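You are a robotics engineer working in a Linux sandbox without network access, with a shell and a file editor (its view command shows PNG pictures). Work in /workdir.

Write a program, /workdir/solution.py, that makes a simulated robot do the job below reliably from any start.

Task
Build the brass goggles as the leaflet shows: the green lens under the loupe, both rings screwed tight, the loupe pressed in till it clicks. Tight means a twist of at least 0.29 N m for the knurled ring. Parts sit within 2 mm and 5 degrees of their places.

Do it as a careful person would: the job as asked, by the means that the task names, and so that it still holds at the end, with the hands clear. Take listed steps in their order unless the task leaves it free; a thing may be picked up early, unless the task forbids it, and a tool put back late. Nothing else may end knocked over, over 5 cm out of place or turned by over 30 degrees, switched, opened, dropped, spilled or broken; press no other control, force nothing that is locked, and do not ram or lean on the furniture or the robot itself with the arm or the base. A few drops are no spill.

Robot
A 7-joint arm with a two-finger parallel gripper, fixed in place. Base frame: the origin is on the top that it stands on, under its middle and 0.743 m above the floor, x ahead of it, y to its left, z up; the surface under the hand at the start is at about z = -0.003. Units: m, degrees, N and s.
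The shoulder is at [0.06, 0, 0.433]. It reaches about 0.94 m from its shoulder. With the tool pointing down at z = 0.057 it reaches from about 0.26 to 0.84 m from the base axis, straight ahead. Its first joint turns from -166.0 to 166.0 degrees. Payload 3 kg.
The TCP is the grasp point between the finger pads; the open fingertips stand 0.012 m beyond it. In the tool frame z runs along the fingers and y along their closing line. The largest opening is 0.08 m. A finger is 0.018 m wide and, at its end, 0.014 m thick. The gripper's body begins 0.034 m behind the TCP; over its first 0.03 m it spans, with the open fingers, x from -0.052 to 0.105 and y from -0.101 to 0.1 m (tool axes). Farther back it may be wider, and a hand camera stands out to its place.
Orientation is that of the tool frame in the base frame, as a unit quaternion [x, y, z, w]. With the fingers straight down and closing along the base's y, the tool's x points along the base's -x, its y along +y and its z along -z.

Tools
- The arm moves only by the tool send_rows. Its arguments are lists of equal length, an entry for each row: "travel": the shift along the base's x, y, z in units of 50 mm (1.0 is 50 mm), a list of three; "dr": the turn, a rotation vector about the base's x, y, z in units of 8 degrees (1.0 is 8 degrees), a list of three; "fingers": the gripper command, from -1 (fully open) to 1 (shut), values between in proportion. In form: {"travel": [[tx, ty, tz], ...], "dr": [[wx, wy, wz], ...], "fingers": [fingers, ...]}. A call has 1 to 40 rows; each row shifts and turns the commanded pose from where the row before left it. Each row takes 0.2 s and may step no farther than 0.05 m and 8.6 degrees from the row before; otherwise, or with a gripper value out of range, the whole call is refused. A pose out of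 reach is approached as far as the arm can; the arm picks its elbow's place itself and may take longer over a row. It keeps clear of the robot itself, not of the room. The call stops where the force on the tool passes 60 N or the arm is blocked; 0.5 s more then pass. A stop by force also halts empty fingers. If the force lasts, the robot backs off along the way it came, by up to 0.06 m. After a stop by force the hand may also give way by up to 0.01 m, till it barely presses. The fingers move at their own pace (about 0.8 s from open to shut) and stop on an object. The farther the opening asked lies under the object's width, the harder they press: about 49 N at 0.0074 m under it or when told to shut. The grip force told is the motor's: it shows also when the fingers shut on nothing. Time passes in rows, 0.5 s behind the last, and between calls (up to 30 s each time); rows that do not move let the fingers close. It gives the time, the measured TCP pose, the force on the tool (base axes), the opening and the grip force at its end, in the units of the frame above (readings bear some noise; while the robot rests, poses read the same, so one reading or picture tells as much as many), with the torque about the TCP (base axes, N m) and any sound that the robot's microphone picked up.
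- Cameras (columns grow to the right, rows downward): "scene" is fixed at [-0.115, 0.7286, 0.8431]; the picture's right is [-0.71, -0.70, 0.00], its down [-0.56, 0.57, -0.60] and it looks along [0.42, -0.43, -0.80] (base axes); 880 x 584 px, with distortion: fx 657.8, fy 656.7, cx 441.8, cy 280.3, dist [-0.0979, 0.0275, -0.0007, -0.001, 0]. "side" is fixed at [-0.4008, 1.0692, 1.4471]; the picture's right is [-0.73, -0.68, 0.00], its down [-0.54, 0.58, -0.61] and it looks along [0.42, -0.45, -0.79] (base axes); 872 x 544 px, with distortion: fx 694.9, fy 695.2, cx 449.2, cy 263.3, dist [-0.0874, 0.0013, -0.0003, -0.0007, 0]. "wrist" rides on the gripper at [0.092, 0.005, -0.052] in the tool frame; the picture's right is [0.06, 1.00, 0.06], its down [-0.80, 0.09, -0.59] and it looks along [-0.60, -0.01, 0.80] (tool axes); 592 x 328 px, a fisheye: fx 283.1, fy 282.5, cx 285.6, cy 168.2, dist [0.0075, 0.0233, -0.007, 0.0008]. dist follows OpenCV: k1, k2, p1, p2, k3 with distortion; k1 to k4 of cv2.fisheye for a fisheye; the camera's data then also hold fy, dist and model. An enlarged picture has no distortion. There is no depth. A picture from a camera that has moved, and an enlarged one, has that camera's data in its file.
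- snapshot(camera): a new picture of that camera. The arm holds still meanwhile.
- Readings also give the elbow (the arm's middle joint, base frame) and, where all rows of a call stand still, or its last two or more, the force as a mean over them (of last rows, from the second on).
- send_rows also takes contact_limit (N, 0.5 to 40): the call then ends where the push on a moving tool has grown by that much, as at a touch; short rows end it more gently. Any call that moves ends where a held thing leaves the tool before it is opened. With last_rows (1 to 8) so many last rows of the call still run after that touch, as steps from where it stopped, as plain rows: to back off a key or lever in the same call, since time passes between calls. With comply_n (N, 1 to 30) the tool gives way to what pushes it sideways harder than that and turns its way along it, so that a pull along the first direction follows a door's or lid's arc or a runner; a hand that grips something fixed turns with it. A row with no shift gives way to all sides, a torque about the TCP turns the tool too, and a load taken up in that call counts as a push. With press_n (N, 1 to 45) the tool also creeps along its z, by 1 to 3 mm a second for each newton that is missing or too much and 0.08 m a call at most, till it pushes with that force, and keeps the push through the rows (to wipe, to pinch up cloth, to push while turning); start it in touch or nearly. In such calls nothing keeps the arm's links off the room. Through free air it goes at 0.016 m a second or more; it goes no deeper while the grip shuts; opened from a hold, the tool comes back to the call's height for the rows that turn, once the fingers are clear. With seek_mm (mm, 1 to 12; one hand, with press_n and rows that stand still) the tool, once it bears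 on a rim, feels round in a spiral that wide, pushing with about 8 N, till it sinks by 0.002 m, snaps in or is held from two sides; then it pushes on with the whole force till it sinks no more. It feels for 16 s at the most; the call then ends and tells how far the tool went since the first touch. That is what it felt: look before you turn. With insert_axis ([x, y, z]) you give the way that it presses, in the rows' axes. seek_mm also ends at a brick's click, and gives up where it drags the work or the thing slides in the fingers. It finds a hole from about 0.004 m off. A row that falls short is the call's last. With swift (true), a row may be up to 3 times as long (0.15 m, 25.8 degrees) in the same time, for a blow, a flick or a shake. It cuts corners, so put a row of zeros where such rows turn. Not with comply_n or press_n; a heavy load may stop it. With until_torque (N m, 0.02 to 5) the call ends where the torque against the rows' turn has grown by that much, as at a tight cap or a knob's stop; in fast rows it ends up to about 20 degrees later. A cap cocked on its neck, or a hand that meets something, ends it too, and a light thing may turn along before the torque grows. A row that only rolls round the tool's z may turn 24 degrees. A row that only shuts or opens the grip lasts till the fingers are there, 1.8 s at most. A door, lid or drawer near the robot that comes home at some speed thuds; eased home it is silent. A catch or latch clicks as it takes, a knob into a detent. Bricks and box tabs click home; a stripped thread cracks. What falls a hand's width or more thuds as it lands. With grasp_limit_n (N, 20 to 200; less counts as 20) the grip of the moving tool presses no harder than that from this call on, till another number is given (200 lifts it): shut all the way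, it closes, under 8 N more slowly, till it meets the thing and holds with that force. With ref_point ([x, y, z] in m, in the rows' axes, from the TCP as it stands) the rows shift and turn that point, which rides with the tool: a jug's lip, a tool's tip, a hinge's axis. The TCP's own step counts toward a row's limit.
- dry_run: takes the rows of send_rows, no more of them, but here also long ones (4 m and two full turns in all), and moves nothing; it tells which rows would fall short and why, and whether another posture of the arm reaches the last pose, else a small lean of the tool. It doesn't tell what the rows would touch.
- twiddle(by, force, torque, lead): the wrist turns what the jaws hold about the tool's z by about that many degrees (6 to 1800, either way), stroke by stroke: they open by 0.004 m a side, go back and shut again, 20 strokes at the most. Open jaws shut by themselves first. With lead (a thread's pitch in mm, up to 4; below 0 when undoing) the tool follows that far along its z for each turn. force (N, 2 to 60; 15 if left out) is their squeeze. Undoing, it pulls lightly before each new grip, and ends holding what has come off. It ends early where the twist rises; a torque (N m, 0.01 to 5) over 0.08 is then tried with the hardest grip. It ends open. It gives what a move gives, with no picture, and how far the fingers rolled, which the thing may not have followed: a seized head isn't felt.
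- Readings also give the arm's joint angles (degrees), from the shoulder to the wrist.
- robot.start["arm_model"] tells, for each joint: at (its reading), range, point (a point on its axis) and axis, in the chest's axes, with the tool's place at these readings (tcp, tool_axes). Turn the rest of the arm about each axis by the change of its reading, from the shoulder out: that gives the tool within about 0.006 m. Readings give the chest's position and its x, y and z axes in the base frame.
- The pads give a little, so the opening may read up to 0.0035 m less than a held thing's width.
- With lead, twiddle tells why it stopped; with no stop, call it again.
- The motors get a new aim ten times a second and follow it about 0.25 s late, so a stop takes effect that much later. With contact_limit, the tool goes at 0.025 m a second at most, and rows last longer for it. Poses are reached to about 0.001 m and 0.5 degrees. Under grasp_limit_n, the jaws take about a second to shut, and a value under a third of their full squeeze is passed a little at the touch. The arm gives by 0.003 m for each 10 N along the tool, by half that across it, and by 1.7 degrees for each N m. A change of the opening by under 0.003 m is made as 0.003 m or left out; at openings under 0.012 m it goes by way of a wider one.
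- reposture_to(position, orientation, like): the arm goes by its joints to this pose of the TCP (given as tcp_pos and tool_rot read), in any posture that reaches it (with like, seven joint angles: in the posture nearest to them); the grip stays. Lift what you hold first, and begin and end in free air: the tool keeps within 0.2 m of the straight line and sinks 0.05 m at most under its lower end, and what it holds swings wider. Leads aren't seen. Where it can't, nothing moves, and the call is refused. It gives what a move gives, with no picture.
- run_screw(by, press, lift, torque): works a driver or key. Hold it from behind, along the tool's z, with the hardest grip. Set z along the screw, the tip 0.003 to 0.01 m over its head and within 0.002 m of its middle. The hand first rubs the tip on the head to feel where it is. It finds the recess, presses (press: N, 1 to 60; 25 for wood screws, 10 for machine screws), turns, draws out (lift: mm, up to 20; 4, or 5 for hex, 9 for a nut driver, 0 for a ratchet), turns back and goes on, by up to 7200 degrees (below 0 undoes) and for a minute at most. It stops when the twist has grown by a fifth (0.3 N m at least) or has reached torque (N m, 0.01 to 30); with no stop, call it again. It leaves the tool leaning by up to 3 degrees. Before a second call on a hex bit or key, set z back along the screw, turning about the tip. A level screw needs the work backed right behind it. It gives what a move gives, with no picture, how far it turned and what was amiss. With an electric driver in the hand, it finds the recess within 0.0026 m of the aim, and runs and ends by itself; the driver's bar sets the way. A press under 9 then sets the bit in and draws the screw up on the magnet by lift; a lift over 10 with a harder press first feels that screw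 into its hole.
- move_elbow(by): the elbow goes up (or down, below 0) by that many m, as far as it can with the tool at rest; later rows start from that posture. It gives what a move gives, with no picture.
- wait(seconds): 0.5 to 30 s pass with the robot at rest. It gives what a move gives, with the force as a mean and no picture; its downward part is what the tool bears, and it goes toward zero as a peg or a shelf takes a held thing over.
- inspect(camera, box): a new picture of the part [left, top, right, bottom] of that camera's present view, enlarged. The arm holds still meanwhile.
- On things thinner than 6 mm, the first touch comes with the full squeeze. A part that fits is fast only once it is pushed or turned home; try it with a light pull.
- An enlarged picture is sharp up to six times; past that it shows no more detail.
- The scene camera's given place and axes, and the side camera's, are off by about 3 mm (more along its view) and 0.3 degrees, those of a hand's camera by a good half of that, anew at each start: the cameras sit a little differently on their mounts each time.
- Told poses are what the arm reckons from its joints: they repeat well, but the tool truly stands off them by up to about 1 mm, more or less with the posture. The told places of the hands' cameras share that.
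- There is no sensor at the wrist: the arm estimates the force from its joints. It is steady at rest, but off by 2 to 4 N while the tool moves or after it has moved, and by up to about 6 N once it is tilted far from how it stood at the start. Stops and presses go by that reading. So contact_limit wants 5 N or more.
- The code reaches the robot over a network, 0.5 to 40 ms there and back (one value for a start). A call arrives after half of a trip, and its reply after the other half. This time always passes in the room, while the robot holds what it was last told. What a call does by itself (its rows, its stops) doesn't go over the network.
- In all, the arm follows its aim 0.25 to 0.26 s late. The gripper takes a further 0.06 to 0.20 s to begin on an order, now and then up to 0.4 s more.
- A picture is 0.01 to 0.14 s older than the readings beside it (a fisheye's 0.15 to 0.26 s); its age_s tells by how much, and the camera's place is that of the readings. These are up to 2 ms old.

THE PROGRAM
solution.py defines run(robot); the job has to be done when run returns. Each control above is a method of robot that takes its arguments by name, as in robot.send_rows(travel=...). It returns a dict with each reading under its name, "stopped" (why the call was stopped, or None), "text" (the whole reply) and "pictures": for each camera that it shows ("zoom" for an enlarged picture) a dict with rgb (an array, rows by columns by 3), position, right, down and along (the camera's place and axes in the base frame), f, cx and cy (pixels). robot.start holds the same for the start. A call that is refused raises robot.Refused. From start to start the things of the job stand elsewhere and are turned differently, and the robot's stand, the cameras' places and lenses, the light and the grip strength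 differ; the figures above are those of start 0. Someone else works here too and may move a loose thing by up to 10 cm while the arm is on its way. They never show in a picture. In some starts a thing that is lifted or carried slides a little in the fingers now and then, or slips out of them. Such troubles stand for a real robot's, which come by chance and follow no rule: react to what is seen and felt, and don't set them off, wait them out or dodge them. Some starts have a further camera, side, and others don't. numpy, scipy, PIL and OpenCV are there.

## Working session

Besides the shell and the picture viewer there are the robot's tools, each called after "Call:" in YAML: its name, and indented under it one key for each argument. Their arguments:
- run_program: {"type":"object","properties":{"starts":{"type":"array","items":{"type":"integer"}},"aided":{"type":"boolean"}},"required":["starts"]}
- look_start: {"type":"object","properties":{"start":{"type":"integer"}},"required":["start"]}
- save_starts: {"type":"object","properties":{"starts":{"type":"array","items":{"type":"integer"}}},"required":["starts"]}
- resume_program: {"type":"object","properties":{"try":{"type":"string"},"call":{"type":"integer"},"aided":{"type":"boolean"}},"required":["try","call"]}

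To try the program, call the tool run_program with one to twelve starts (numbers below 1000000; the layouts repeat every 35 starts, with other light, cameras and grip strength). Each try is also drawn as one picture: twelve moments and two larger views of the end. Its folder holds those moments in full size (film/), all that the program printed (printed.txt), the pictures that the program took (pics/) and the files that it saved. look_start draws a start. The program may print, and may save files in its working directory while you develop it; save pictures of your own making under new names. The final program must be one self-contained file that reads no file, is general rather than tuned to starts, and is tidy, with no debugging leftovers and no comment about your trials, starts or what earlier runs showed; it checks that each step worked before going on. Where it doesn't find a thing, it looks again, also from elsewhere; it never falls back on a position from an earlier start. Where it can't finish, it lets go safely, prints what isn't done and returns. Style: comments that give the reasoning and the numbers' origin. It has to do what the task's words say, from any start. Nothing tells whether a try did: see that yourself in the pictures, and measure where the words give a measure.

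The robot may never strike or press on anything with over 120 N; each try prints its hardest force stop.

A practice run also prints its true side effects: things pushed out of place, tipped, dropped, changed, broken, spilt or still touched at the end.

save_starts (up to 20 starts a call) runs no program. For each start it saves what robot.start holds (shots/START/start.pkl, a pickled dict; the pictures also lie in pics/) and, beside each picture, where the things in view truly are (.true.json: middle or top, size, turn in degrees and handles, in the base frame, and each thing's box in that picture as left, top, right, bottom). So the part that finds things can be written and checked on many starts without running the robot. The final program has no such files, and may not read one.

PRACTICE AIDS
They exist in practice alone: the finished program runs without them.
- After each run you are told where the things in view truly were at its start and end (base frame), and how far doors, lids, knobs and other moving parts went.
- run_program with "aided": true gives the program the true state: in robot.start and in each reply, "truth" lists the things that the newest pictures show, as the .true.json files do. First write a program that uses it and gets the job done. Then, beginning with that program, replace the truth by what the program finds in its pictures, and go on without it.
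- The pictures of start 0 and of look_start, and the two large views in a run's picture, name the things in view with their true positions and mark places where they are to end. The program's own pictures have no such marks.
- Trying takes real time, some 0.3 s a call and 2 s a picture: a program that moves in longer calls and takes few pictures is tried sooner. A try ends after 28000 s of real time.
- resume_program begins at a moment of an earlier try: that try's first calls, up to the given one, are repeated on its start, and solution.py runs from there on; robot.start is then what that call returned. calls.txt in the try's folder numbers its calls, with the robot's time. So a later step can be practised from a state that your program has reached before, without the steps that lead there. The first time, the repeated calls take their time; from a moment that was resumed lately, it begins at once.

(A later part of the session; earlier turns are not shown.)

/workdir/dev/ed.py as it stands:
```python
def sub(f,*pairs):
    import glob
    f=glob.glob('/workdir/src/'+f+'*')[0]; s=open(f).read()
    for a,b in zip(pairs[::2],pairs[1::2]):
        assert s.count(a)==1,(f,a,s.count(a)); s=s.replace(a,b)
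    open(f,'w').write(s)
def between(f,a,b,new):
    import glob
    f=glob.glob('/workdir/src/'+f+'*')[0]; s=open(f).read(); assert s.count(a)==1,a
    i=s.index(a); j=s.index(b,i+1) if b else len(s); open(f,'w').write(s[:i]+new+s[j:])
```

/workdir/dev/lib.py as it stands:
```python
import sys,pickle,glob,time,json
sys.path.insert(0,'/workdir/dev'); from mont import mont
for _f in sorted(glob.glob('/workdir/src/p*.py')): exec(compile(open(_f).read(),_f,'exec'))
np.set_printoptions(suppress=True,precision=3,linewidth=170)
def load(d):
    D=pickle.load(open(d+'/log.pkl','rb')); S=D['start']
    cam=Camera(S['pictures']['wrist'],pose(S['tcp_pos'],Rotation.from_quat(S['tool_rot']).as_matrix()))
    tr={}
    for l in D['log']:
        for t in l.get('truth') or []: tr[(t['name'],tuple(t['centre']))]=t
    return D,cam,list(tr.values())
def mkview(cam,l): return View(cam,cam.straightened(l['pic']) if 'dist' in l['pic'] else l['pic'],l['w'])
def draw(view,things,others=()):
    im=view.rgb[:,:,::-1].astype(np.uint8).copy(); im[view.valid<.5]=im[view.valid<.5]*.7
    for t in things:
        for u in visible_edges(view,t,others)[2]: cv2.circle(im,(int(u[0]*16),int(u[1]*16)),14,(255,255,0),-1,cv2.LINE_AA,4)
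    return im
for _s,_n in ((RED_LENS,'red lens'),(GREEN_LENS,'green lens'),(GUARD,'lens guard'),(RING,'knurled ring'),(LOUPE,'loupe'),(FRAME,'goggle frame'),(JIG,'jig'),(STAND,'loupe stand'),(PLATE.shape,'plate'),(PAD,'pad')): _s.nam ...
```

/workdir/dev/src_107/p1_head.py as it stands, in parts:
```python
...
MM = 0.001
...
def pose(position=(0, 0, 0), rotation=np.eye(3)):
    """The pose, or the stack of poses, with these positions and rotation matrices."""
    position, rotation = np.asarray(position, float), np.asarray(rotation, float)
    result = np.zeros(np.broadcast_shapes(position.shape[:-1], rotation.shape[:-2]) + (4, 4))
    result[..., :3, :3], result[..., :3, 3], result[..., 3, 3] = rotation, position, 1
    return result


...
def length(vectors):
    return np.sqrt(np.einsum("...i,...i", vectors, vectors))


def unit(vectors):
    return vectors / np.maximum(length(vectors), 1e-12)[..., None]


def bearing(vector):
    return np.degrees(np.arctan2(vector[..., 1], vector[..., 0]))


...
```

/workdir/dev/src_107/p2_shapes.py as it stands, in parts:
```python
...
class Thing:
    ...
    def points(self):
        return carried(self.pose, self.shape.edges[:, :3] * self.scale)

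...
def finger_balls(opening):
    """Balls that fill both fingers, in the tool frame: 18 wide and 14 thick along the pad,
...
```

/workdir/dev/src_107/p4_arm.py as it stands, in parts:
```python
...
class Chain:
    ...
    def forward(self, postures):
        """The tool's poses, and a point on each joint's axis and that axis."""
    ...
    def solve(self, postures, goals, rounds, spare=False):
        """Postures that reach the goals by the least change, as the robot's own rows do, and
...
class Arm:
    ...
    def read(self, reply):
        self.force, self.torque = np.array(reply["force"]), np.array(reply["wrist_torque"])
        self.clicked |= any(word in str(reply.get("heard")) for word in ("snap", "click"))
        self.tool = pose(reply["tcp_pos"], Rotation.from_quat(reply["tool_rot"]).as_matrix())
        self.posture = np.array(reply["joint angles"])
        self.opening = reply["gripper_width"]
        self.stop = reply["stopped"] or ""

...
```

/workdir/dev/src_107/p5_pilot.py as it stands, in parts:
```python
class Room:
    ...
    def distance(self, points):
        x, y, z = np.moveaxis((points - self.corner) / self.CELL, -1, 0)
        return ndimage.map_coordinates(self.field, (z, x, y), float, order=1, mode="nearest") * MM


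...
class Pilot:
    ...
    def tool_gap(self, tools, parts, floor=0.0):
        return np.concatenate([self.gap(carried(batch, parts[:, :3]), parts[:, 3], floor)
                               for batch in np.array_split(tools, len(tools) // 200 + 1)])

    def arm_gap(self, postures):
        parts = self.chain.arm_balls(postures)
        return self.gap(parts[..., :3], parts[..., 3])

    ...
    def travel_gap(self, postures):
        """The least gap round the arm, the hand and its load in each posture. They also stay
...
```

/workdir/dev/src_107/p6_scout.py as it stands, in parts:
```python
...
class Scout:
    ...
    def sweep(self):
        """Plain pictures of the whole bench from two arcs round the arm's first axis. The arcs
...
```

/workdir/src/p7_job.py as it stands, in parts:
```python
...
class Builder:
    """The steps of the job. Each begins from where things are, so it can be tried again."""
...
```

View /workdir/my/m.png

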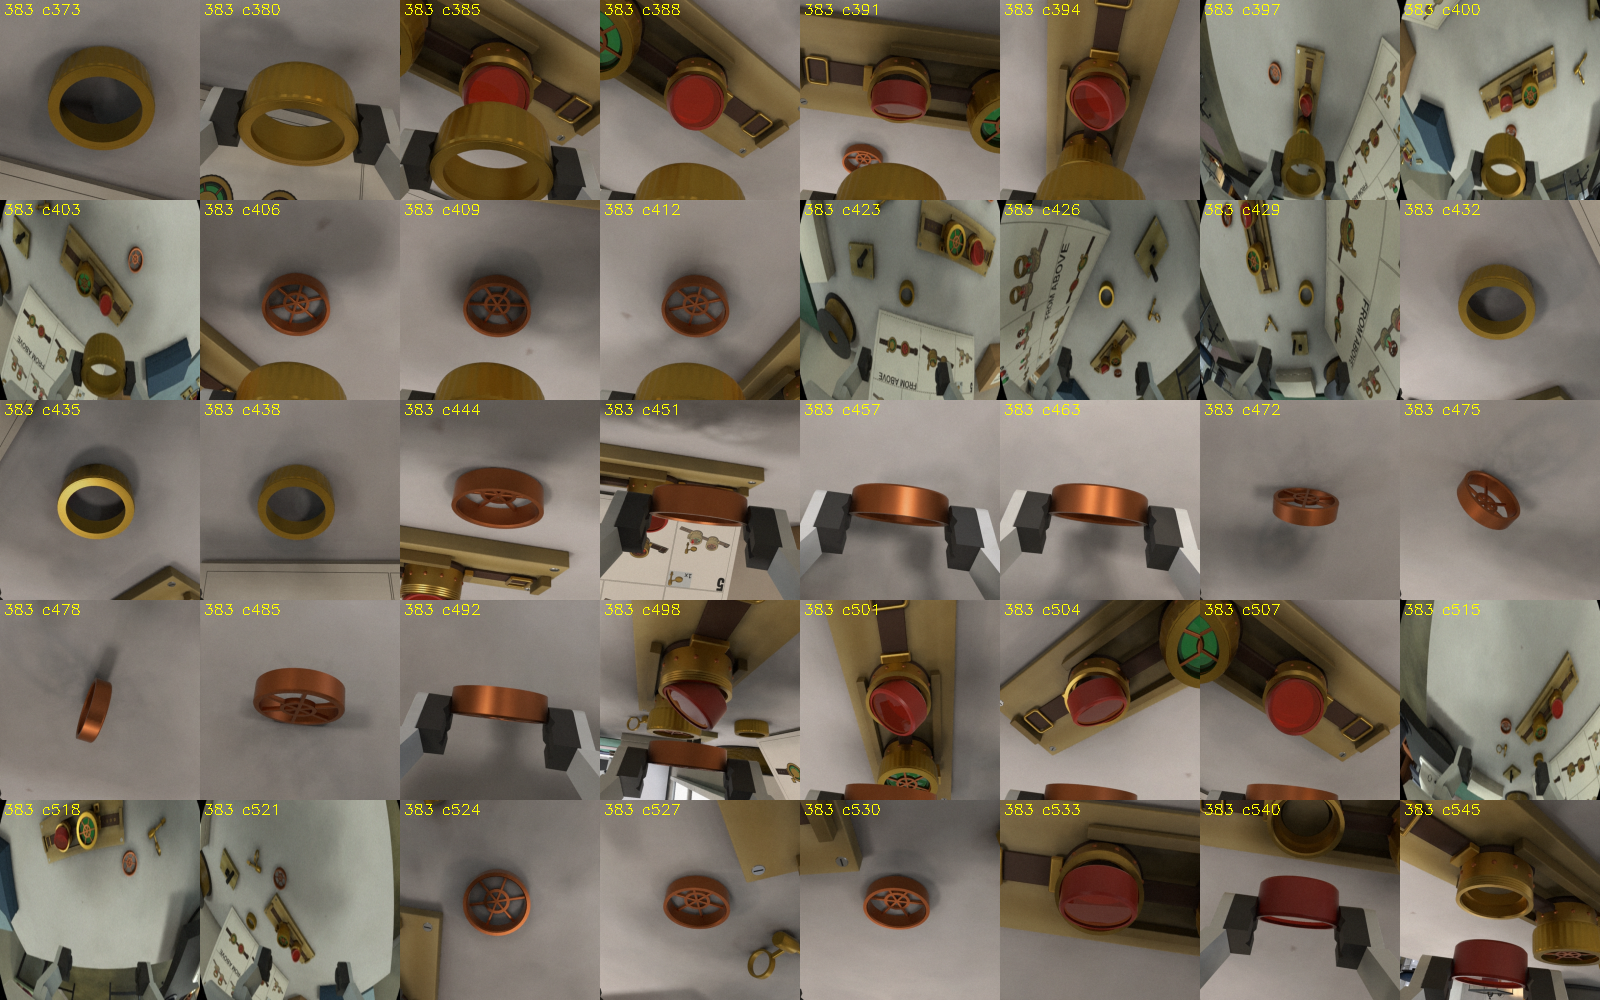

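Call:
run_program:
  starts: [395,397,400,402,403,404,405,406,407,408]

```text
start 395: the program ran to its end; ended at 903 s after 511 calls; force stops 0; side effects: none; picture: runs/112_start395/film.png
truly, at the start (base frame, m): red lens middle [0.431, -0.083, 0.0], turned 78.0 degrees; lens guard middle [0.735, 0.265, -0.002], turned 170.0 degrees; green lens middle [0.614, 0.075, 0.0], turned 142.0 degrees; lens guard middle [0.649, 0.031, -0.002], turned -112.0 degrees; knurled ring middle [0.396, 0.23, 0.002], turned 11.0 degrees; knurled ring middle [0.329, 0.123, 0.002], turned -80.0 degrees; clip-on loupe middle [0.375, -0.087, 0.003], turned 63.0 degrees; rivet box middle [0.186, -0.283, 0.017], turned -66.0 degrees; gold filament spool middle [0.366, -0.468, 0.023], turned -101.0 degrees
truly, at the end (base frame, m): red lens middle [0.555, 0.137, 0.029], turned 137.0 degrees; lens guard middle [0.501, 0.088, 0.034], turned 161.0 degrees; green lens middle [0.501, 0.088, 0.029], turned 160.0 degrees; lens guard middle [0.555, 0.137, 0.034], turned -76.0 degrees; knurled ring middle [0.501, 0.088, 0.033], turned -162.0 degrees; knurled ring middle [0.555, 0.137, 0.033], turned 29.0 degrees; clip-on loupe middle [0.5, 0.075, 0.037], turned -138.0 degrees; goggle frame middle [0.529, 0.11, 0.017], turned -138.0 degrees; leaflet middle [0.775, -0.066, 0.131], turned -139.0 degrees; offcut box middle [0.875, 0.413, 0.025], turned -42.0 degrees
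The goggles are built.

start 397: the program ran to its end; ended at 989 s after 580 calls; force stops 0; side effects: none; picture: runs/112_start397/film.png
truly, at the start (base frame, m): red lens middle [0.338, -0.033, 0.007], turned -167.0 degrees; lens guard middle [0.244, -0.016, 0.005], turned -56.0 degrees; green lens middle [0.634, 0.33, 0.007], turned 105.0 degrees; lens guard middle [0.463, 0.03, 0.005], turned -9.0 degrees; knurled ring middle [0.349, 0.247, 0.008], turned 174.0 degrees; knurled ring middle [0.248, 0.116, 0.008], turned 62.0 degrees; clip-on loupe middle [0.311, -0.048, 0.009], turned -163.0 degrees; leaflet middle [0.62, -0.056, 0.134], turned -132.0 degrees; goggle frame middle [0.377, 0.114, 0.023], turned -129.0 degrees; gold filament spool middle [0.325, -0.406, 0.033], turned -142.0 degrees
truly, at the end (base frame, m): red lens middle [0.397, 0.143, 0.035], turned -152.0 degrees; lens guard middle [0.397, 0.143, 0.04], turned 51.0 degrees; green lens middle [0.352, 0.088, 0.035], turned 157.0 degrees; lens guard middle [0.352, 0.088, 0.04], turned -70.0 degrees; knurled ring middle [0.352, 0.088, 0.039], turned -78.0 degrees; knurled ring middle [0.397, 0.144, 0.039], turned -170.0 degrees; clip-on loupe middle [0.353, 0.076, 0.043], turned -127.0 degrees; goggle frame middle [0.377, 0.114, 0.023], turned -129.0 degrees; leaflet middle [0.62, -0.056, 0.134], turned -132.0 degrees
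The goggles are built.

start 400: the program ran to its end; ended at 947 s after 533 calls; force stops 0; side effects: none; picture: runs/112_start400/film.png
truly, at the start (base frame, m): red lens middle [0.187, 0.517, 0.001], turned -103.0 degrees; lens guard middle [0.385, 0.698, -0.002], turned 50.0 degrees; green lens middle [0.165, 0.763, 0.001], turned -142.0 degrees; lens guard middle [0.388, 0.532, -0.002], turned -69.0 degrees; knurled ring middle [0.406, 0.415, 0.002], turned -74.0 degrees; knurled ring middle [0.376, 0.321, 0.002], turned 172.0 degrees; clip-on loupe middle [0.462, 0.474, 0.004], turned -68.0 degrees
truly, at the end (base frame, m): red lens middle [0.317, 0.562, 0.033], turned -100.0 degrees; lens guard middle [0.312, 0.48, 0.039], turned 23.0 degrees; green lens middle [0.313, 0.48, 0.033], turned -168.0 degrees; lens guard middle [0.317, 0.561, 0.039], turned -93.0 degrees; knurled ring middle [0.316, 0.562, 0.038], turned 68.0 degrees; knurled ring middle [0.312, 0.48, 0.038], turned -33.0 degrees; clip-on loupe middle [0.322, 0.469, 0.042], turned -94.0 degrees; goggle frame middle [0.318, 0.52, 0.019], turned -93.0 degrees; leaflet middle [0.621, 0.452, 0.125], turned -90.0 degrees
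The goggles are built.

start 402: the program ran to its end; ended at 943 s after 556 calls; force stops 0; side effects: none; picture: runs/112_start402/film.png
truly, at the start (base frame, m): red lens middle [0.261, -0.157, 0.003], turned 94.0 degrees; lens guard middle [0.586, 0.053, 0.001], turned -150.0 degrees; green lens middle [0.539, -0.011, 0.003], turned 149.0 degrees; lens guard middle [0.408, 0.346, 0.001], turned 140.0 degrees; knurled ring middle [0.44, 0.216, 0.005], turned 27.0 degrees; knurled ring middle [0.374, -0.056, 0.005], turned 172.0 degrees; clip-on loupe middle [0.276, -0.089, 0.006], turned -45.0 degrees; gold filament spool middle [0.323, -0.437, 0.029], turned -112.0 degrees; rivet box middle [0.152, -0.241, 0.02], turned -50.0 degrees
truly, at the end (base frame, m): red lens middle [0.533, 0.152, 0.032], turned -139.0 degrees; lens guard middle [0.533, 0.151, 0.037], turned -134.0 degrees; green lens middle [0.479, 0.103, 0.032], turned 169.0 degrees; lens guard middle [0.48, 0.103, 0.037], turned 104.0 degrees; knurled ring middle [0.48, 0.103, 0.036], turned 144.0 degrees; knurled ring middle [0.533, 0.151, 0.036], turned 54.0 degrees; clip-on loupe middle [0.479, 0.09, 0.039], turned -138.0 degrees; goggle frame middle [0.508, 0.125, 0.019], turned -138.0 degrees; leaflet middle [0.67, -0.114, 0.128], turned -137.0 degrees
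The goggles are built.

start 403: the program ran to its end; ended at 1007 s after 579 calls; force stops 0; side effects: none; picture: runs/112_start403/film.png
truly, at the start (base frame, m): 
truly, at the end (base frame, m): red lens middle [0.272, 0.318, 0.035], turned 66.0 degrees; lens guard middle [0.272, 0.238, 0.041], turned -29.0 degrees; green lens middle [0.272, 0.238, 0.035], turned -178.0 degrees; lens guard middle [0.272, 0.318, 0.041], turned -150.0 degrees; knurled ring middle [0.271, 0.318, 0.04], turned 132.0 degrees; knurled ring middle [0.272, 0.238, 0.04], turned 41.0 degrees; clip-on loupe middle [0.282, 0.228, 0.043], turned -89.0 degrees; goggle frame middle [0.275, 0.278, 0.021], turned -89.0 degrees; leaflet middle [0.575, 0.233, 0.138], turned -90.0 degrees; offcut box middle [0.29, 0.74, 0.025], turned 17.0 degrees
The goggles are built.

start 404: the program ran to its end; ended at 54 s after 21 calls; force stops 0; side effects: none; picture: runs/112_start404/film.png
truly, at the start (base frame, m): red lens middle [0.315, 0.257, -0.001], turned 53.0 degrees; lens guard middle [0.187, 0.382, -0.003], turned -168.0 degrees; green lens middle [0.129, 0.596, -0.001], turned 108.0 degrees; lens guard middle [0.421, 0.378, -0.003], turned 31.0 degrees; knurled ring middle [0.319, 0.749, 0.001], turned 101.0 degrees; knurled ring middle [0.318, 0.148, 0.001], turned 115.0 degrees; clip-on loupe middle [0.381, 0.258, 0.002], turned -30.0 degrees
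truly, at the end (base frame, m): red lens middle [0.315, 0.257, -0.001], turned 53.0 degrees; lens guard middle [0.187, 0.382, -0.003], turned -168.0 degrees; green lens middle [0.129, 0.596, -0.001], turned 108.0 degrees; lens guard middle [0.421, 0.378, -0.003], turned 31.0 degrees; knurled ring middle [0.319, 0.749, 0.001], turned 101.0 degrees; knurled ring middle [0.318, 0.148, 0.001], turned 115.0 degrees; clip-on loupe middle [0.381, 0.258, 0.002], turned -30.0 degrees
Stopped because the camera cannot be swept over the bench. Not done: find the kit; make room round the frame; set the green lens in its cup; set the red lens in its cup; put a guard over the green lens; put a guard over the red lens; screw a ring over the green lens; screw a ring over the red lens; stand the loupe up; try both rings again; click the loupe in; take the hand away

start 405: the program ran to its end; ended at 883 s after 506 calls; force stops 0; side effects: none; picture: runs/112_start405/film.png
truly, at the start (base frame, m): red lens middle [0.255, 0.613, 0.005], turned 125.0 degrees; lens guard middle [0.172, 0.735, 0.003], turned -99.0 degrees; green lens middle [0.295, 0.1, 0.005], turned 98.0 degrees; lens guard middle [0.374, 0.296, 0.003], turned -159.0 degrees; knurled ring middle [0.383, 0.734, 0.007], turned -15.0 degrees; knurled ring middle [0.297, 0.204, 0.007], turned 85.0 degrees; clip-on loupe middle [0.471, 0.211, 0.007], turned 94.0 degrees; leaflet middle [0.631, 0.451, 0.121], turned -89.0 degrees; gold filament spool middle [0.619, 0.056, 0.03], turned -83.0 degrees; goggle frame middle [0.337, 0.48, 0.023], turned -91.0 degrees
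truly, at the end (base frame, m): red lens middle [0.336, 0.519, 0.036], turned 113.0 degrees; lens guard middle [0.335, 0.519, 0.042], turned -92.0 degrees; green lens middle [0.333, 0.441, 0.036], turned -146.0 degrees; lens guard middle [0.333, 0.441, 0.042], turned -152.0 degrees; knurled ring middle [0.335, 0.519, 0.04], turned 50.0 degrees; knurled ring middle [0.333, 0.441, 0.04], turned 96.0 degrees; clip-on loupe middle [0.342, 0.431, 0.044], turned -92.0 degrees; goggle frame middle [0.337, 0.48, 0.023], turned -92.0 degrees; leaflet middle [0.631, 0.451, 0.121], turned -89.0 degrees
The goggles are built.

start 406: the program ran to its end; ended at 992 s after 560 calls; force stops 0; side effects: none; picture: runs/112_start406/film.png
truly, at the start (base frame, m): red lens middle [0.392, 0.685, 0.002], turned -32.0 degrees; lens guard middle [0.458, 0.559, 0.0], turned -16.0 degrees; green lens middle [0.268, 0.285, 0.002], turned 175.0 degrees; lens guard middle [0.461, 0.69, 0.0], turned -150.0 degrees; knurled ring middle [0.448, 0.495, 0.004], turned -58.0 degrees; knurled ring middle [0.271, 0.57, 0.004], turned -122.0 degrees; clip-on loupe middle [0.272, 0.444, 0.005], turned -31.0 degrees; leaflet middle [0.642, 0.476, 0.121], turned -93.0 degrees; goggle frame middle [0.361, 0.472, 0.019], turned -97.0 degrees
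truly, at the end (base frame, m): red lens middle [0.362, 0.509, 0.032], turned -28.0 degrees; lens guard middle [0.353, 0.435, 0.037], turned -38.0 degrees; green lens middle [0.353, 0.434, 0.032], turned 175.0 degrees; lens guard middle [0.363, 0.509, 0.037], turned -158.0 degrees; knurled ring middle [0.363, 0.509, 0.036], turned 153.0 degrees; knurled ring middle [0.354, 0.435, 0.036], turned 68.0 degrees; clip-on loupe middle [0.362, 0.424, 0.04], turned -97.0 degrees; goggle frame middle [0.361, 0.472, 0.019], turned -97.0 degrees; leaflet middle [0.642, 0.476, 0.121], turned -93.0 degrees
The goggles are built.

start 407: the program ran to its end; ended at 917 s after 540 calls; force stops 0; side effects: none; picture: runs/112_start407/film.png
truly, at the start (base frame, m): red lens middle [0.143, 0.405, 0.0], turned -6.0 degrees; lens guard middle [0.175, 0.354, -0.002], turned 30.0 degrees; green lens middle [0.39, 0.199, 0.0], turned -23.0 degrees; lens guard middle [0.092, 0.624, -0.002], turned 140.0 degrees; knurled ring middle [0.403, 0.631, 0.002], turned 176.0 degrees; knurled ring middle [0.367, 0.484, 0.002], turned 162.0 degrees; clip-on loupe middle [0.213, 0.143, 0.003], turned 180.0 degrees; goggle frame middle [0.259, 0.38, 0.017], turned -85.0 degrees; leaflet middle [0.57, 0.361, 0.123], turned -83.0 degrees
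truly, at the end (base frame, m): red lens middle [0.254, 0.417, 0.03], turned -21.0 degrees; lens guard middle [0.259, 0.342, 0.035], turned 34.0 degrees; green lens middle [0.259, 0.342, 0.03], turned -41.0 degrees; lens guard middle [0.254, 0.417, 0.035], turned 94.0 degrees; knurled ring middle [0.254, 0.417, 0.034], turned -137.0 degrees; knurled ring middle [0.259, 0.342, 0.034], turned -157.0 degrees; clip-on loupe middle [0.269, 0.334, 0.037], turned -86.0 degrees; goggle frame middle [0.259, 0.38, 0.017], turned -86.0 degrees; leaflet middle [0.57, 0.361, 0.123], turned -83.0 degrees
The goggles are built.

start 408: the program ran to its end; ended at 882 s after 504 calls; force stops 0; side effects: none; picture: runs/112_start408/film.png
truly, at the start (base frame, m): red lens middle [0.544, 0.141, 0.007], turned -155.0 degrees; lens guard middle [0.687, 0.341, 0.004], turned -144.0 degrees; green lens middle [0.504, 0.041, 0.007], turned 127.0 degrees; lens guard middle [0.626, 0.233, 0.004], turned -154.0 degrees; knurled ring middle [0.452, -0.081, 0.008], turned -114.0 degrees; knurled ring middle [0.407, 0.317, 0.008], turned -39.0 degrees; clip-on loupe middle [0.344, 0.208, 0.009], turned -59.0 degrees; gold filament spool middle [0.404, -0.305, 0.028], turned -121.0 degrees; rivet box middle [0.166, -0.209, 0.023], turned -39.0 degrees; leaflet middle [0.719, 0.005, 0.141], turned -130.0 degrees
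truly, at the end (base frame, m): red lens middle [0.52, 0.232, 0.039], turned -138.0 degrees; lens guard middle [0.519, 0.231, 0.045], turned -132.0 degrees; green lens middle [0.465, 0.17, 0.039], turned 143.0 degrees; lens guard middle [0.465, 0.17, 0.045], turned -132.0 degrees; knurled ring middle [0.519, 0.232, 0.043], turned -145.0 degrees; knurled ring middle [0.465, 0.17, 0.043], turned -126.0 degrees; clip-on loupe middle [0.466, 0.156, 0.047], turned -132.0 degrees; goggle frame middle [0.495, 0.199, 0.025], turned -132.0 degrees; leaflet middle [0.719, 0.005, 0.141], turned -130.0 degrees
The goggles are built.
```

```bash
cd /workdir; cat runs/112_start404/calls.txt | head -30
```

```text
1 0.1 s snapshot
2 1.2 s send_rows
3 2.3 s send_rows
4 11.1 s wait
5 12.0 s send_rows
6 12.9 s send_rows
7 13.9 s send_rows
8 14.6 s send_rows
9 24.1 s wait
10 25.1 s send_rows
11 26.0 s send_rows
12 26.9 s send_rows
13 27.7 s send_rows
14 38.0 s wait
15 39.0 s send_rows
16 39.9 s send_rows
17 40.8 s send_rows
18 41.6 s send_rows
19 52.0 s wait
20 52.9 s send_rows
21 53.8 s send_rows
```

Call:
save_starts:
  starts: [404]

```text
shots/404: start.pkl, pics/000_scene.true.json, pics/000_wrist.true.json, pics/000_side.true.json
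```

View /workdir/runs/112_start404/film.png

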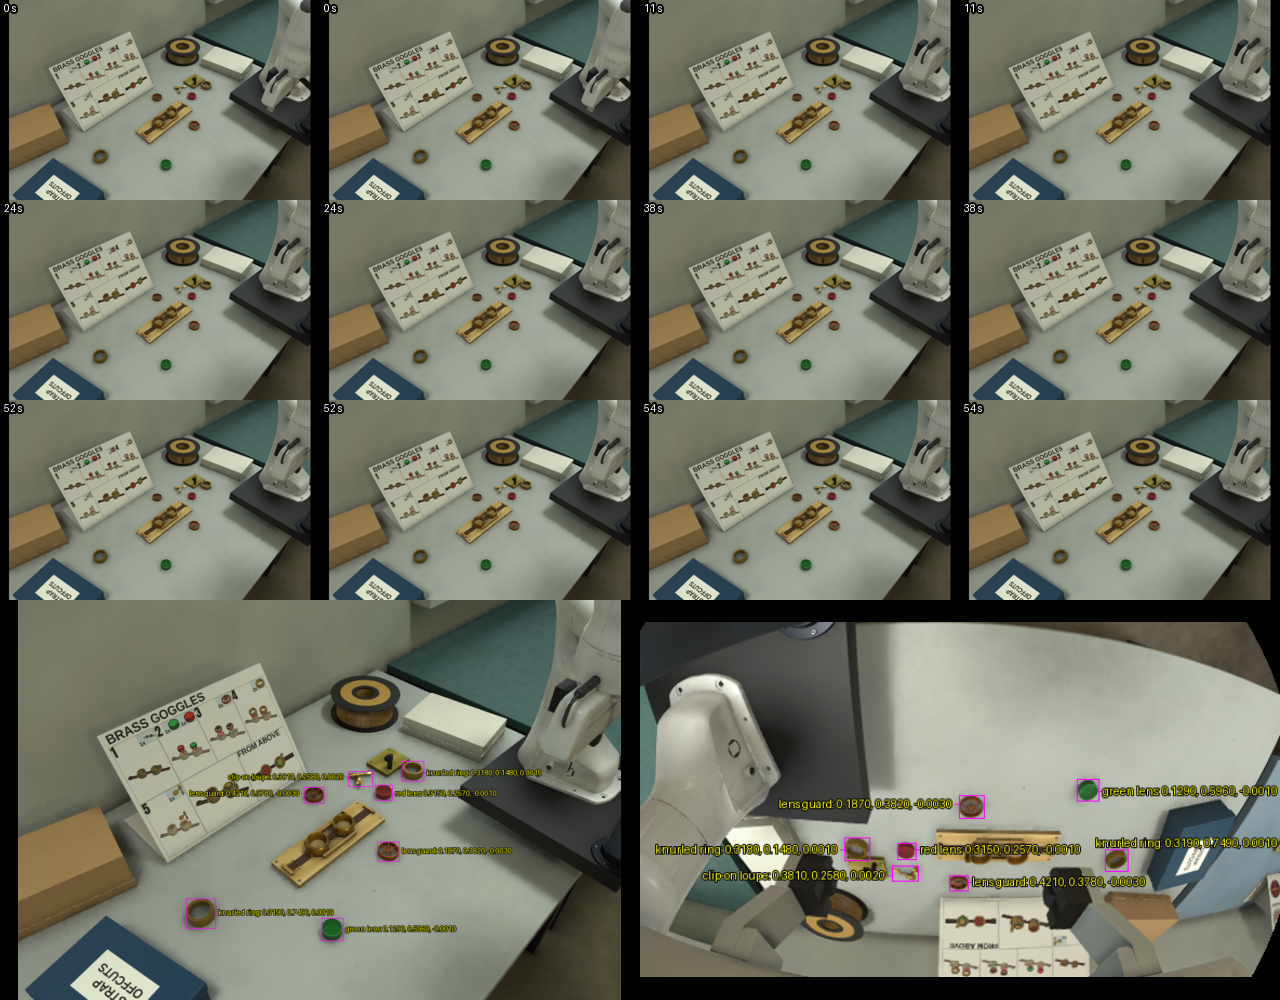

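```bash
cd /workdir && cat > dev/r5.py <<'E'
exec(open('/workdir/dev/st.py').read())
np.set_printoptions(suppress=True,precision=0,linewidth=200)
class Rb:
    Refused=Refused
    def __init__(s,n): s.start=pickle.load(open('/workdir/shots/%s/start.pkl'%n,'rb'))
    def snapshot(s,camera): return s.start
def parts(p,q):
    q=np.atleast_2d(q); t=p.chain.forward(q)[0]
    return np.array([p.tool_gap(t,p.hand,.02),p.tool_gap(t,finger_balls(p.arm.opening),.02),p.arm_gap(q)])/MM
if __name__=='__main__':
  for n in sys.argv[1:]:
    B=Builder(Rb(n)); p=B.pilot; a=B.arm
    up=pose(max(.37-a.tool[2,3],0)*Z)@a.tool; q=p.chain.solve(a.posture,up[None],20)[0][0]
    print(n,'tcp',a.tool[:3,3]/MM,'head %.0f'%bearing(a.tool[:3,0]),'cam',(a.tool@B.scout.camera.mount)[:3,3]/MM,q,parts(p,q).ravel())
E
python3 dev/r5.py 404 $(seq 0 39)
```

```text
404 tcp [-73. 328. 283.] head 180 cam [-159.  328.  338.] [ 51. -56.  59. 154.  48.  72.  74.] [ 41.  70. -64.]
0 tcp [500. 205. 249.] head 180 cam [407. 210. 302.] [ 24.  -6.   1. 135.   0.  51.  25.] [ 86. 133.  76.]
1 tcp [455. 170. 325.] head 180 cam [362. 166. 376.] [ 21. -16.   2. 145.   1.  50.  23.] [ 86. 133.  76.]
2 tcp [ -21. -403.  267.] head 180 cam [-114. -400.  322.] [-101.  -19.   -1.  149.   -0.   50. -101.] [ 86. 133.  76.]
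3 tcp [445. 137. 349.] head 180 cam [357. 139. 402.] [ 19. -19.   1. 149.   0.  50.  19.] [ 86. 133.  76.]
4 tcp [522.  54. 293.] head 180 cam [434.  55. 346.] [  6. -10.   0. 139.   0.  50.   7.] [ 86. 133.  76.]
5 tcp [126. 416. 248.] head -180 cam [ 42. 418. 299.] [ 77. -17.   4. 147.   1.  50.  80.] [ 86. 133.  76.]
6 tcp [470. 120. 358.] head 180 cam [379. 119. 413.] [ 14. -16.   2. 146.   1.  50.  16.] [ 86. 133.  76.]
7 tcp [-28. 399. 281.] head 180 cam [-117.  400.  336.] [ 58. -27.  44. 148.  23.  54.  85.] [ 86. 133. -21.]
8 tcp [170. 520. 278.] head 180 cam [ 83. 516. 331.] [ 77.   1.   1. 127.  -0.  52.  78.] [ 86. 133.  76.]
9 tcp [235. 505. 353.] head 180 cam [145. 506. 403.] [ 71.   2.   0. 126.  -0.  52.  71.] [ 86. 133.  76.]
10 tcp [511.  95. 311.] head 180 cam [421.  99. 362.] [ 10. -10.   2. 140.   1.  50.  12.] [ 86. 133.  76.]
11 tcp [141. 509. 333.] head 180 cam [ 51. 507. 388.] [ 81.  -1.   0. 130.   0.  52.  81.] [ 86. 133.  76.]
12 tcp [ 459. -156.  280.] head 180 cam [ 365. -158.  334.] [-20. -16.  -1. 146.  -0.  50. -21.] [ 86. 133.  76.]
13 tcp [131. 410. 295.] head 180 cam [ 37. 412. 349.] [ 78. -18.   2. 148.   1.  50.  79.] [ 86. 133.  76.]
14 tcp [ -18. -486.  332.] head 180 cam [-105. -486.  384.] [-97.  -5.  -2. 134.  -0.  51. -99.] [ 86. 133.  76.]
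15 tcp [103. 389. 261.] head -180 cam [ 14. 391. 312.] [ 74. -23.   9. 152.   5.  51.  80.] [ 86. 133.  76.]
16 tcp [  65. -384.  328.] head 180 cam [ -27. -380.  382.] [-88. -24.  -1. 153.  -1.  51. -89.] [ 86. 133.  76.]
17 tcp [ 369. -314.  316.] head 180 cam [ 279. -309.  367.] [-44. -14.  -2. 144.  -1.  50. -45.] [ 86. 133.  76.]
18 tcp [309. 398. 341.] head 180 cam [219. 398. 395.] [ 54.  -9.   3. 138.   1.  50.  57.] [ 86. 133.  76.]
19 tcp [625. 247. 273.] head 180 cam [532. 245. 327.] [ 23.  15.   1. 108.  -0.  57.  24.] [ 86. 133.  76.]
20 tcp [160. 399. 343.] head 180 cam [ 70. 401. 394.] [ 75. -19.   1. 149.   1.  50.  75.] [ 86. 133.  76.]
21 tcp [367. 263. 354.] head 180 cam [281. 269. 409.] [ 38. -20.   3. 150.   1.  50.  40.] [ 86. 133.  76.]
22 tcp [131. 508. 289.] head -180 cam [ 39. 510. 342.] [ 82.  -2.  -0. 130.  -0.  52.  82.] [ 86. 133.  76.]
23 tcp [471. 152. 268.] head 180 cam [384. 154. 320.] [ 19. -14.   2. 144.   0.  50.  20.] [ 86. 133.  76.]
24 tcp [449. 323. 332.] head 180 cam [360. 318. 385.] [ 39.  -3.   1. 132.   0.  51.  40.] [ 86. 133.  76.]
25 tcp [470. 122. 260.] head 180 cam [383. 120. 313.] [ 15. -16.   1. 146.   0.  50.  16.] [ 86. 133.  76.]
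26 tcp [127. 475. 271.] head 180 cam [ 44. 478. 323.] [ 80.  -7.   2. 136.   0.  51.  82.] [ 86. 133.  76.]
27 tcp [ 76. 414. 318.] head 180 cam [-12. 415. 372.] [ 65. -20.  23. 148.  10.  51.  80.] [ 86. 133.  68.]
28 tcp [ -6. 527. 320.] head 180 cam [-90. 525. 372.] [106.   1.  -9. 127.   0.  52.  97.] [ 86. 133.  76.]
29 tcp [ 83. 488. 302.] head 180 cam [ -8. 491. 354.] [ 87.  -6.   0. 135.   0.  51.  87.] [ 86. 133.  76.]
30 tcp [226. 376. 290.] head 180 cam [140. 380. 339.] [ 65. -19.   1. 149.   0.  50.  66.] [ 86. 133.  76.]
31 tcp [450. 181. 326.] head 180 cam [360. 180. 381.] [ 23. -16.   2. 145.   1.  50.  24.] [ 86. 133.  76.]
32 tcp [ -29. -418.  287.] head 180 cam [-121. -423.  342.] [-102.  -16.   -0.  146.   -0.   50. -102.] [ 86. 133.  76.]
33 tcp [-34. 543. 277.] head -180 cam [-126.  547.  332.] [131.   5. -31. 123.   3.  53.  97.] [ 86. 133.  63.]
34 tcp [474. 159. 325.] head 180 cam [389. 165. 378.] [ 18. -13.   3. 143.   1.  50.  20.] [ 86. 133.  76.]
35 tcp [313. 348. 296.] head -180 cam [228. 350. 347.] [ 52. -16.   2. 145.   1.  50.  53.] [ 86. 133.  76.]
36 tcp [479.  70. 269.] head 180 cam [391.  71. 319.] [  7. -16.   3. 146.   1.  50.   9.] [ 86. 133.  76.]
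37 tcp [  78. -543.  266.] head 180 cam [ -11. -542.  319.] [-87.   3.  -1. 124.   0.  53. -88.] [ 86. 133.  76.]
38 tcp [294. 413. 338.] head 180 cam [200. 416. 392.] [ 57.  -8.   3. 138.   1.  51.  60.] [ 86. 133.  76.]
39 tcp [406. 266. 259.] head -180 cam [318. 272. 313.] [ 37. -15.   0. 144.   0.  50.  37.] [ 86. 133.  76.]
```

View /workdir/shots/404/pics/000_side.png

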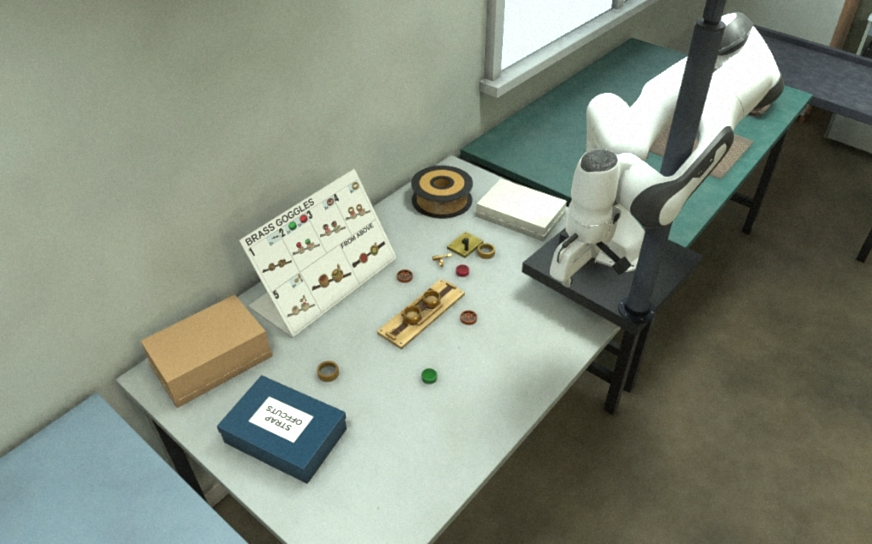

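Call:
save_starts:
  starts: [1000,1001,1002,1003,1004,1005,1006,1007,1008,1009,1010,1011,1012,1013,1014,1015,1016,1017,1018,1019]

```text
shots/1000: start.pkl, pics/000_scene.true.json, pics/000_wrist.true.json, pics/000_side.true.json
shots/1001: start.pkl, pics/000_scene.true.json, pics/000_wrist.true.json, pics/000_side.true.json
shots/1002: start.pkl, pics/000_scene.true.json, pics/000_wrist.true.json, pics/000_side.true.json
shots/1003: start.pkl, pics/000_scene.true.json, pics/000_wrist.true.json, pics/000_side.true.json
shots/1004: start.pkl, pics/000_scene.true.json, pics/000_wrist.true.json, pics/000_side.true.json
shots/1005: start.pkl, pics/000_scene.true.json, pics/000_wrist.true.json, pics/000_side.true.json
shots/1006: start.pkl, pics/000_scene.true.json, pics/000_wrist.true.json, pics/000_side.true.json
shots/1007: start.pkl, pics/000_scene.true.json, pics/000_wrist.true.json, pics/000_side.true.json
shots/1008: start.pkl, pics/000_scene.true.json, pics/000_wrist.true.json, pics/000_side.true.json
shots/1009: start.pkl, 
shots/1010: start.pkl, pics/000_scene.true.json, pics/000_wrist.true.json, pics/000_side.true.json
shots/1011: start.pkl, pics/000_scene.true.json, pics/000_wrist.true.json, pics/000_side.true.json
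shots/1012: start.pkl, pics/000_scene.true.json, pics/000_wrist.true.json, pics/000_side.true.json
shots/1013: start.pkl, pics/000_scene.true.json, pics/000_wrist.true.json, pics/000_side.true.json
shots/1014: start.pkl, pics/000_scene.true.json, pics/000_wrist.true.json, pics/000_side.true.json
shots/1015: start.pkl, pics/000_scene.true.json, pics/000_wrist.true.json, pics/000_side.true.json
shots/1016: start.pkl, pics/000_scene.true.json, pics/000_wrist.true.json, pics/000_side.true.json
shots/1017: start.pkl, pics/000_scene.true.json, pics/000_wrist.true.json, pics/000_side.true.json
shots/1018: start.pkl, pics/000_scene.true.json, pics/000_wrist.true.json, pics/000_side.true.json
shots/1019: start.pkl, pics/000_scene.true.json, pics/000_wrist.true.json, pics/000_side.true.json
```

Call:
save_starts:
  starts: [1034,1069,1104,1139,1174,1209,1244,1279,1022,1057,1092,1127,1048,1083,1118,1153,1043,1078,1042,1077]

```text
shots/1034: start.pkl, 
shots/1069: start.pkl, pics/000_scene.true.json, pics/000_wrist.true.json, pics/000_side.true.json
shots/1104: start.pkl, 
shots/1139: start.pkl, pics/000_scene.true.json, pics/000_wrist.true.json, pics/000_side.true.json
shots/1174: start.pkl, pics/000_scene.true.json, pics/000_wrist.true.json, pics/000_side.true.json
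shots/1209: start.pkl, pics/000_scene.true.json, pics/000_wrist.true.json, pics/000_side.true.json
shots/1244: start.pkl, pics/000_scene.true.json, pics/000_wrist.true.json, pics/000_side.true.json
shots/1279: start.pkl, pics/000_scene.true.json, pics/000_wrist.true.json, pics/000_side.true.json
shots/1022: start.pkl, 
shots/1057: start.pkl, pics/000_scene.true.json, pics/000_wrist.true.json, pics/000_side.true.json
shots/1092: start.pkl, 
shots/1127: start.pkl, pics/000_scene.true.json, pics/000_wrist.true.json, pics/000_side.true.json
shots/1048: start.pkl, pics/000_scene.true.json, pics/000_wrist.true.json, pics/000_side.true.json
shots/1083: start.pkl, pics/000_scene.true.json, pics/000_wrist.true.json, pics/000_side.true.json
shots/1118: start.pkl, 
shots/1153: start.pkl, pics/000_scene.true.json, pics/000_wrist.true.json, pics/000_side.true.json
shots/1043: start.pkl, pics/000_scene.true.json, pics/000_wrist.true.json, pics/000_side.true.json
shots/1078: start.pkl, pics/000_scene.true.json, pics/000_wrist.true.json, pics/000_side.true.json
shots/1042: start.pkl, pics/000_scene.true.json, pics/000_wrist.true.json, pics/000_side.true.json
shots/1077: start.pkl, pics/000_scene.true.json, pics/000_wrist.true.json, pics/000_side.true.json
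```

```bash
cd /workdir; cat > dev/r6.py <<'E'
import sys; A=sys.argv[1:]; sys.argv=sys.argv[:1]
exec(open('/workdir/dev/r5.py').read())
for n in A:
    B=Builder(Rb(n)); p=B.pilot; a=B.arm
    up=pose(max(.37-a.tool[2,3],0)*Z)@a.tool; q=p.chain.solve(a.posture,up[None],20)[0][0]
    if parts(p,q).min()>50: continue
    o=[]
    for qq in(a.posture,q):
        _,P,Ax=p.chain.forward(qq[None]); w=P[0,5]; u=unit(Ax[0,4][:2]); d=np.array([-.16,.17])-w[:2]
        o+=['side %.0f along %.0f z %.0f'%((u[0]*d[1]-u[1]*d[0])/MM,u@d/MM,w[2]/MM)]
    print(n,a.tool[:3,3]/MM,a.posture,parts(p,q).ravel(),o)
E
python3 dev/r6.py $(ls shots)
```

```text
1013 [-80. 326. 302.] [ 49. -51.  70. 158.  56.  61.  73.] [ 34.  64. -64.] ['side 30 along -85 z 509', 'side 38 along -83 z 577']
1043 [-44. 408. 291.] [ 58. -12.  48. 151.  14.  38.  94.] [ 86. 133. -19.] ['side 132 along -141 z 498', 'side 110 along -152 z 577']
1077 [-83. 534. 328.] [126.   9. -21. 124.   4.  48. 102.] [ 86. 133.  47.] ['side 151 along -253 z 535', 'side 159 along -249 z 577']
1279 [ -9. 396. 306.] [ 57. -18.  45. 154.  20.  41.  85.] [ 86. 133. -12.] ['side 133 along -149 z 512', 'side 123 along -154 z 577']
404 [-73. 328. 283.] [ 45. -51.  74. 158.  60.  60.  70.] [ 41.  70. -64.] ['side 26 along -91 z 491', 'side 39 along -89 z 577']
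7 [-28. 399. 281.] [ 55. -13.  49. 154.  16.  36.  91.] [ 86. 133. -21.] ['side 134 along -139 z 488', 'side 111 along -152 z 577']
```

```bash
cd /workdir; md5sum solution.py; cat src/p*.py | md5sum; sed -n 36,131p src/p2_shapes.py; grep -n "PLATE\|pole" src/p*.py
```

```text
f35dcf0c2c6a3e93dc87d0bccd01de38  solution.py
f35dcf0c2c6a3e93dc87d0bccd01de38  -
class Tube:
    """An upright cylinder, hollow if it has a bore; `bevel` and `mouth` chamfer its top."""

    def __init__(self, low, high, radius, bore=0, at=(0, 0), bevel=0, mouth=0):
        self.figures = low, high, radius, bore, at, bevel, mouth
        rims = {(radius, low), (radius, high - bevel), (radius - bevel, high)}
        if bore:
            rims |= {(bore, low), (bore, high - mouth), (bore + mouth, high)}
        self.edges = np.vstack([circle(r, z, int(8 + 2.5 * r), at) for r, z in sorted(rims)]
                               + [flanks(radius, low, high - bevel, int(high - low) + 1, at)])

    def distance(self, points):
        low, high, radius, bore, at, bevel, mouth = self.figures
        r, z = length(points[..., :2] - at), points[..., 2]
        across = np.maximum(r - radius, bore - r) if bore else r - radius
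        chamfer = np.maximum(r - radius + bevel, bore - r + mouth if bore else -np.inf) + z - high
        return np.maximum(prism_distance(across, z, low, high), chamfer / np.sqrt(2))


class Block:
    """An upright box, turned by `angle`; with a hole it is a square socket."""

    def __init__(self, low, high, half, at=(0, 0), angle=0, hole=0):
        self.figures = low, high, np.array(half), at, turn(angle * Z)[:2, :2], hole
        uprights = zip(corners(half, low, at, angle), corners(half, high, at, angle))
        count = int(min(6 + max(half), 30))
        edges = [rectangle(half, z, count, at, angle) for z in (low, high)]
        edges += [segment(*ends, int(min(high - low, 8)) + 1) for ends in uprights]
        self.edges = np.vstack(edges + [rectangle(hole, high, count, at, angle)] * bool(hole))

    def distance(self, points):
        low, high, half, at, axes, hole = self.figures
        local = np.abs((points[..., :2] - at) @ axes)
        across = prism_distance(local[..., 0] - half[0], local[..., 1], -half[1], half[1])
        if hole:
            across = np.maximum(across, hole - local.max(-1))
        return prism_distance(across, points[..., 2], low, high)


def prism_distance(across, z, low, high):
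    """Signed distance from a prism, given the signed distance from its footprint."""
    along = np.maximum(low - z, z - high)
    outside = np.hypot(np.maximum(across, 0), np.maximum(along, 0))
    return outside + np.minimum(np.maximum(across, along), 0)


class Shape:
    """Solids, a few bold edges by which to search for them, and the height of their middle."""

    def __init__(self, middle, solids, outline):
        self.middle, self.solids = middle, solids
        self.outline = np.vstack(outline)
        self.edges = np.vstack([solid.edges for solid in solids])
        self.extent = length(self.edges[:, :3] - middle * Z).max()
        lattice = middle * Z + self.extent * np.column_stack(grid(*[np.linspace(-1, 1, 25)] * 3))
        self.core = lattice[self.distance(lattice) < -0.7]      # points well inside

    def distance(self, points):
        return np.min([solid.distance(points) for solid in self.solids], 0)


class Thing:
    """A shape of some size at some pose."""

    def __init__(self, shape, place, size):
        self.shape, self.pose, self.size = shape, place, size
        self.scale = size * MM
        self.middle, self.extent = self.point(0, 0, shape.middle), shape.extent * self.scale

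    def at(self, place):
        return Thing(self.shape, place, self.size)

    @property
    def tilt(self):
        return angle_between(self.pose[:3, 2], Z)

    def shifted(self, before):
        """Whether it lies otherwise than before by more than play or a rough view explains."""
        return length(self.middle - before.middle) > 6 * MM or abs(self.tilt - before.tilt) > 5

    def flipped(self):
        return self.at(self.pose @ pose(2 * self.shape.middle * self.scale * Z) @ turn(180 * X))

    def point(self, *local):
        return carried(self.pose, np.multiply(local, self.scale))

    def points(self):
        return carried(self.pose, self.shape.edges[:, :3] * self.scale)

    def local(self, points):
        return carried(inverse(self.pose), points) / self.scale

    def distance(self, points):
        return self.scale * self.shape.distance(self.local(points))


src/p2_shapes.py:189:PLATE = Thing(Shape(51, [Block(0, 102, (173, 175))], [rectangle((173, 175), 102, 5)]),
src/p5_pilot.py:18:        # On the robot's own plate stand the arm's column and, behind it, a pole.
src/p5_pilot.py:79:        for thing in (PLATE, *self.things.values()):
src/p6_scout.py:68:            with contextlib.suppress(Setback):          # the robot's pole may be in the way
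src/p6_scout.py:170:                           & (PLATE.distance(cloud) > 0.02)]
src/p6_scout.py:217:                      + [thing.distance(spots) for thing in (PLATE, *self.others())], 0)
```

```bash
cd /workdir && rm -rf dev/src_112 && cp -r src dev/src_112 && python3 - <<'E'
import sys; sys.path.insert(0,'dev')
from ed import *
sub('p5','''        # On the robot's own plate stand the arm's column and, behind it, a pole.
        heights[length(cells - hub[:2]) < 0.08] = 0.45
        heights[length(cells - (-0.16, 0.17)) < 0.05] = self.CEILING
''','''        heights[length(cells - hub[:2]) < 0.08] = 0.45          # the arm's own column
''','''        return ndimage.map_coordinates(self.field, (z, x, y), float, order=1, mode="nearest") * MM
''','''        mapped = ndimage.map_coordinates(self.field, (z, x, y), float, order=1, mode="nearest")
        # A pole stands on the robot's plate. The arm may begin within the margin kept round it,
        # so its distance goes on below zero and shows the way out.
        return np.minimum(mapped * MM, length(points[..., :2] - (-0.16, 0.17)) - 0.05)
''')
E
cat > dev/r7.py <<'E'
import sys; A=sys.argv[1:]; sys.argv=sys.argv[:1]
exec(open('/workdir/dev/r5.py').read())
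for n in A:
    B=Builder(Rb(n)); p=B.pilot; a=B.arm
    up=pose(max(.37-a.tool[2,3],0)*Z)@a.tool; a.posture=p.chain.solve(a.posture,up[None],20)[0][0]; a.tool=up
    L=[]
    def swing(q):
        L.append((q,p.travel_gap(np.linspace(a.posture,q,16))/MM)); a.posture=q; a.tool=p.chain.forward(q[None])[0][0]; return True
    a.swing=swing; B.scout.photo=lambda:0
    try: k=len(B.scout.sweep())
    except Setback as e: k=e
    print(n,'views',k,*(L[0] if L else ()))
E
python3 dev/r7.py 404 1013 1043 1279 7 1077 0
```

```text
404 views 13 [ 63. -42.  49. 155.  35.  61.  84.] [-88. -88. -88. -88. -88. -88. -87. -87. -86. -85. -85. -84. -83. -82. -81. -80.]
1013 views the camera cannot be swept over the bench
1043 views 14 [ 83. -24.  11. 150.   4.  79.  -4.] [-24. -21. -17. -14. -10.  -6.  -2.   2.   6.  11.  15.  20.  25.  29.  34.  39.]
1279 views 14 [ 80. -24.  11. 150.   3.  79.  -4.] [-13.  -9.  -5.  -1.   3.   7.  12.  16.  21.  25.  30.  35.  40.  44.  49.  54.]
7 views 15 [ 67. -26.  35. 151.  18.  53.  88.] [-24. -24. -24. -24. -23. -23. -23. -22. -22. -22. -21. -21. -20. -20. -19. -19.]
1077 views 14 [100. -24.  -9. 150.  -3.  79.   3.] [45. 53. 60. 68. 75. 76. 75. 75. 75. 75. 76. 76. 76. 76. 74. 73.]
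0 views 15 [-19. -24.  -1. 150.  -0.  79.   0.] [76. 76. 76. 76. 76. 76. 76. 76. 76. 76. 76. 76. 76. 76. 76. 76.]
```

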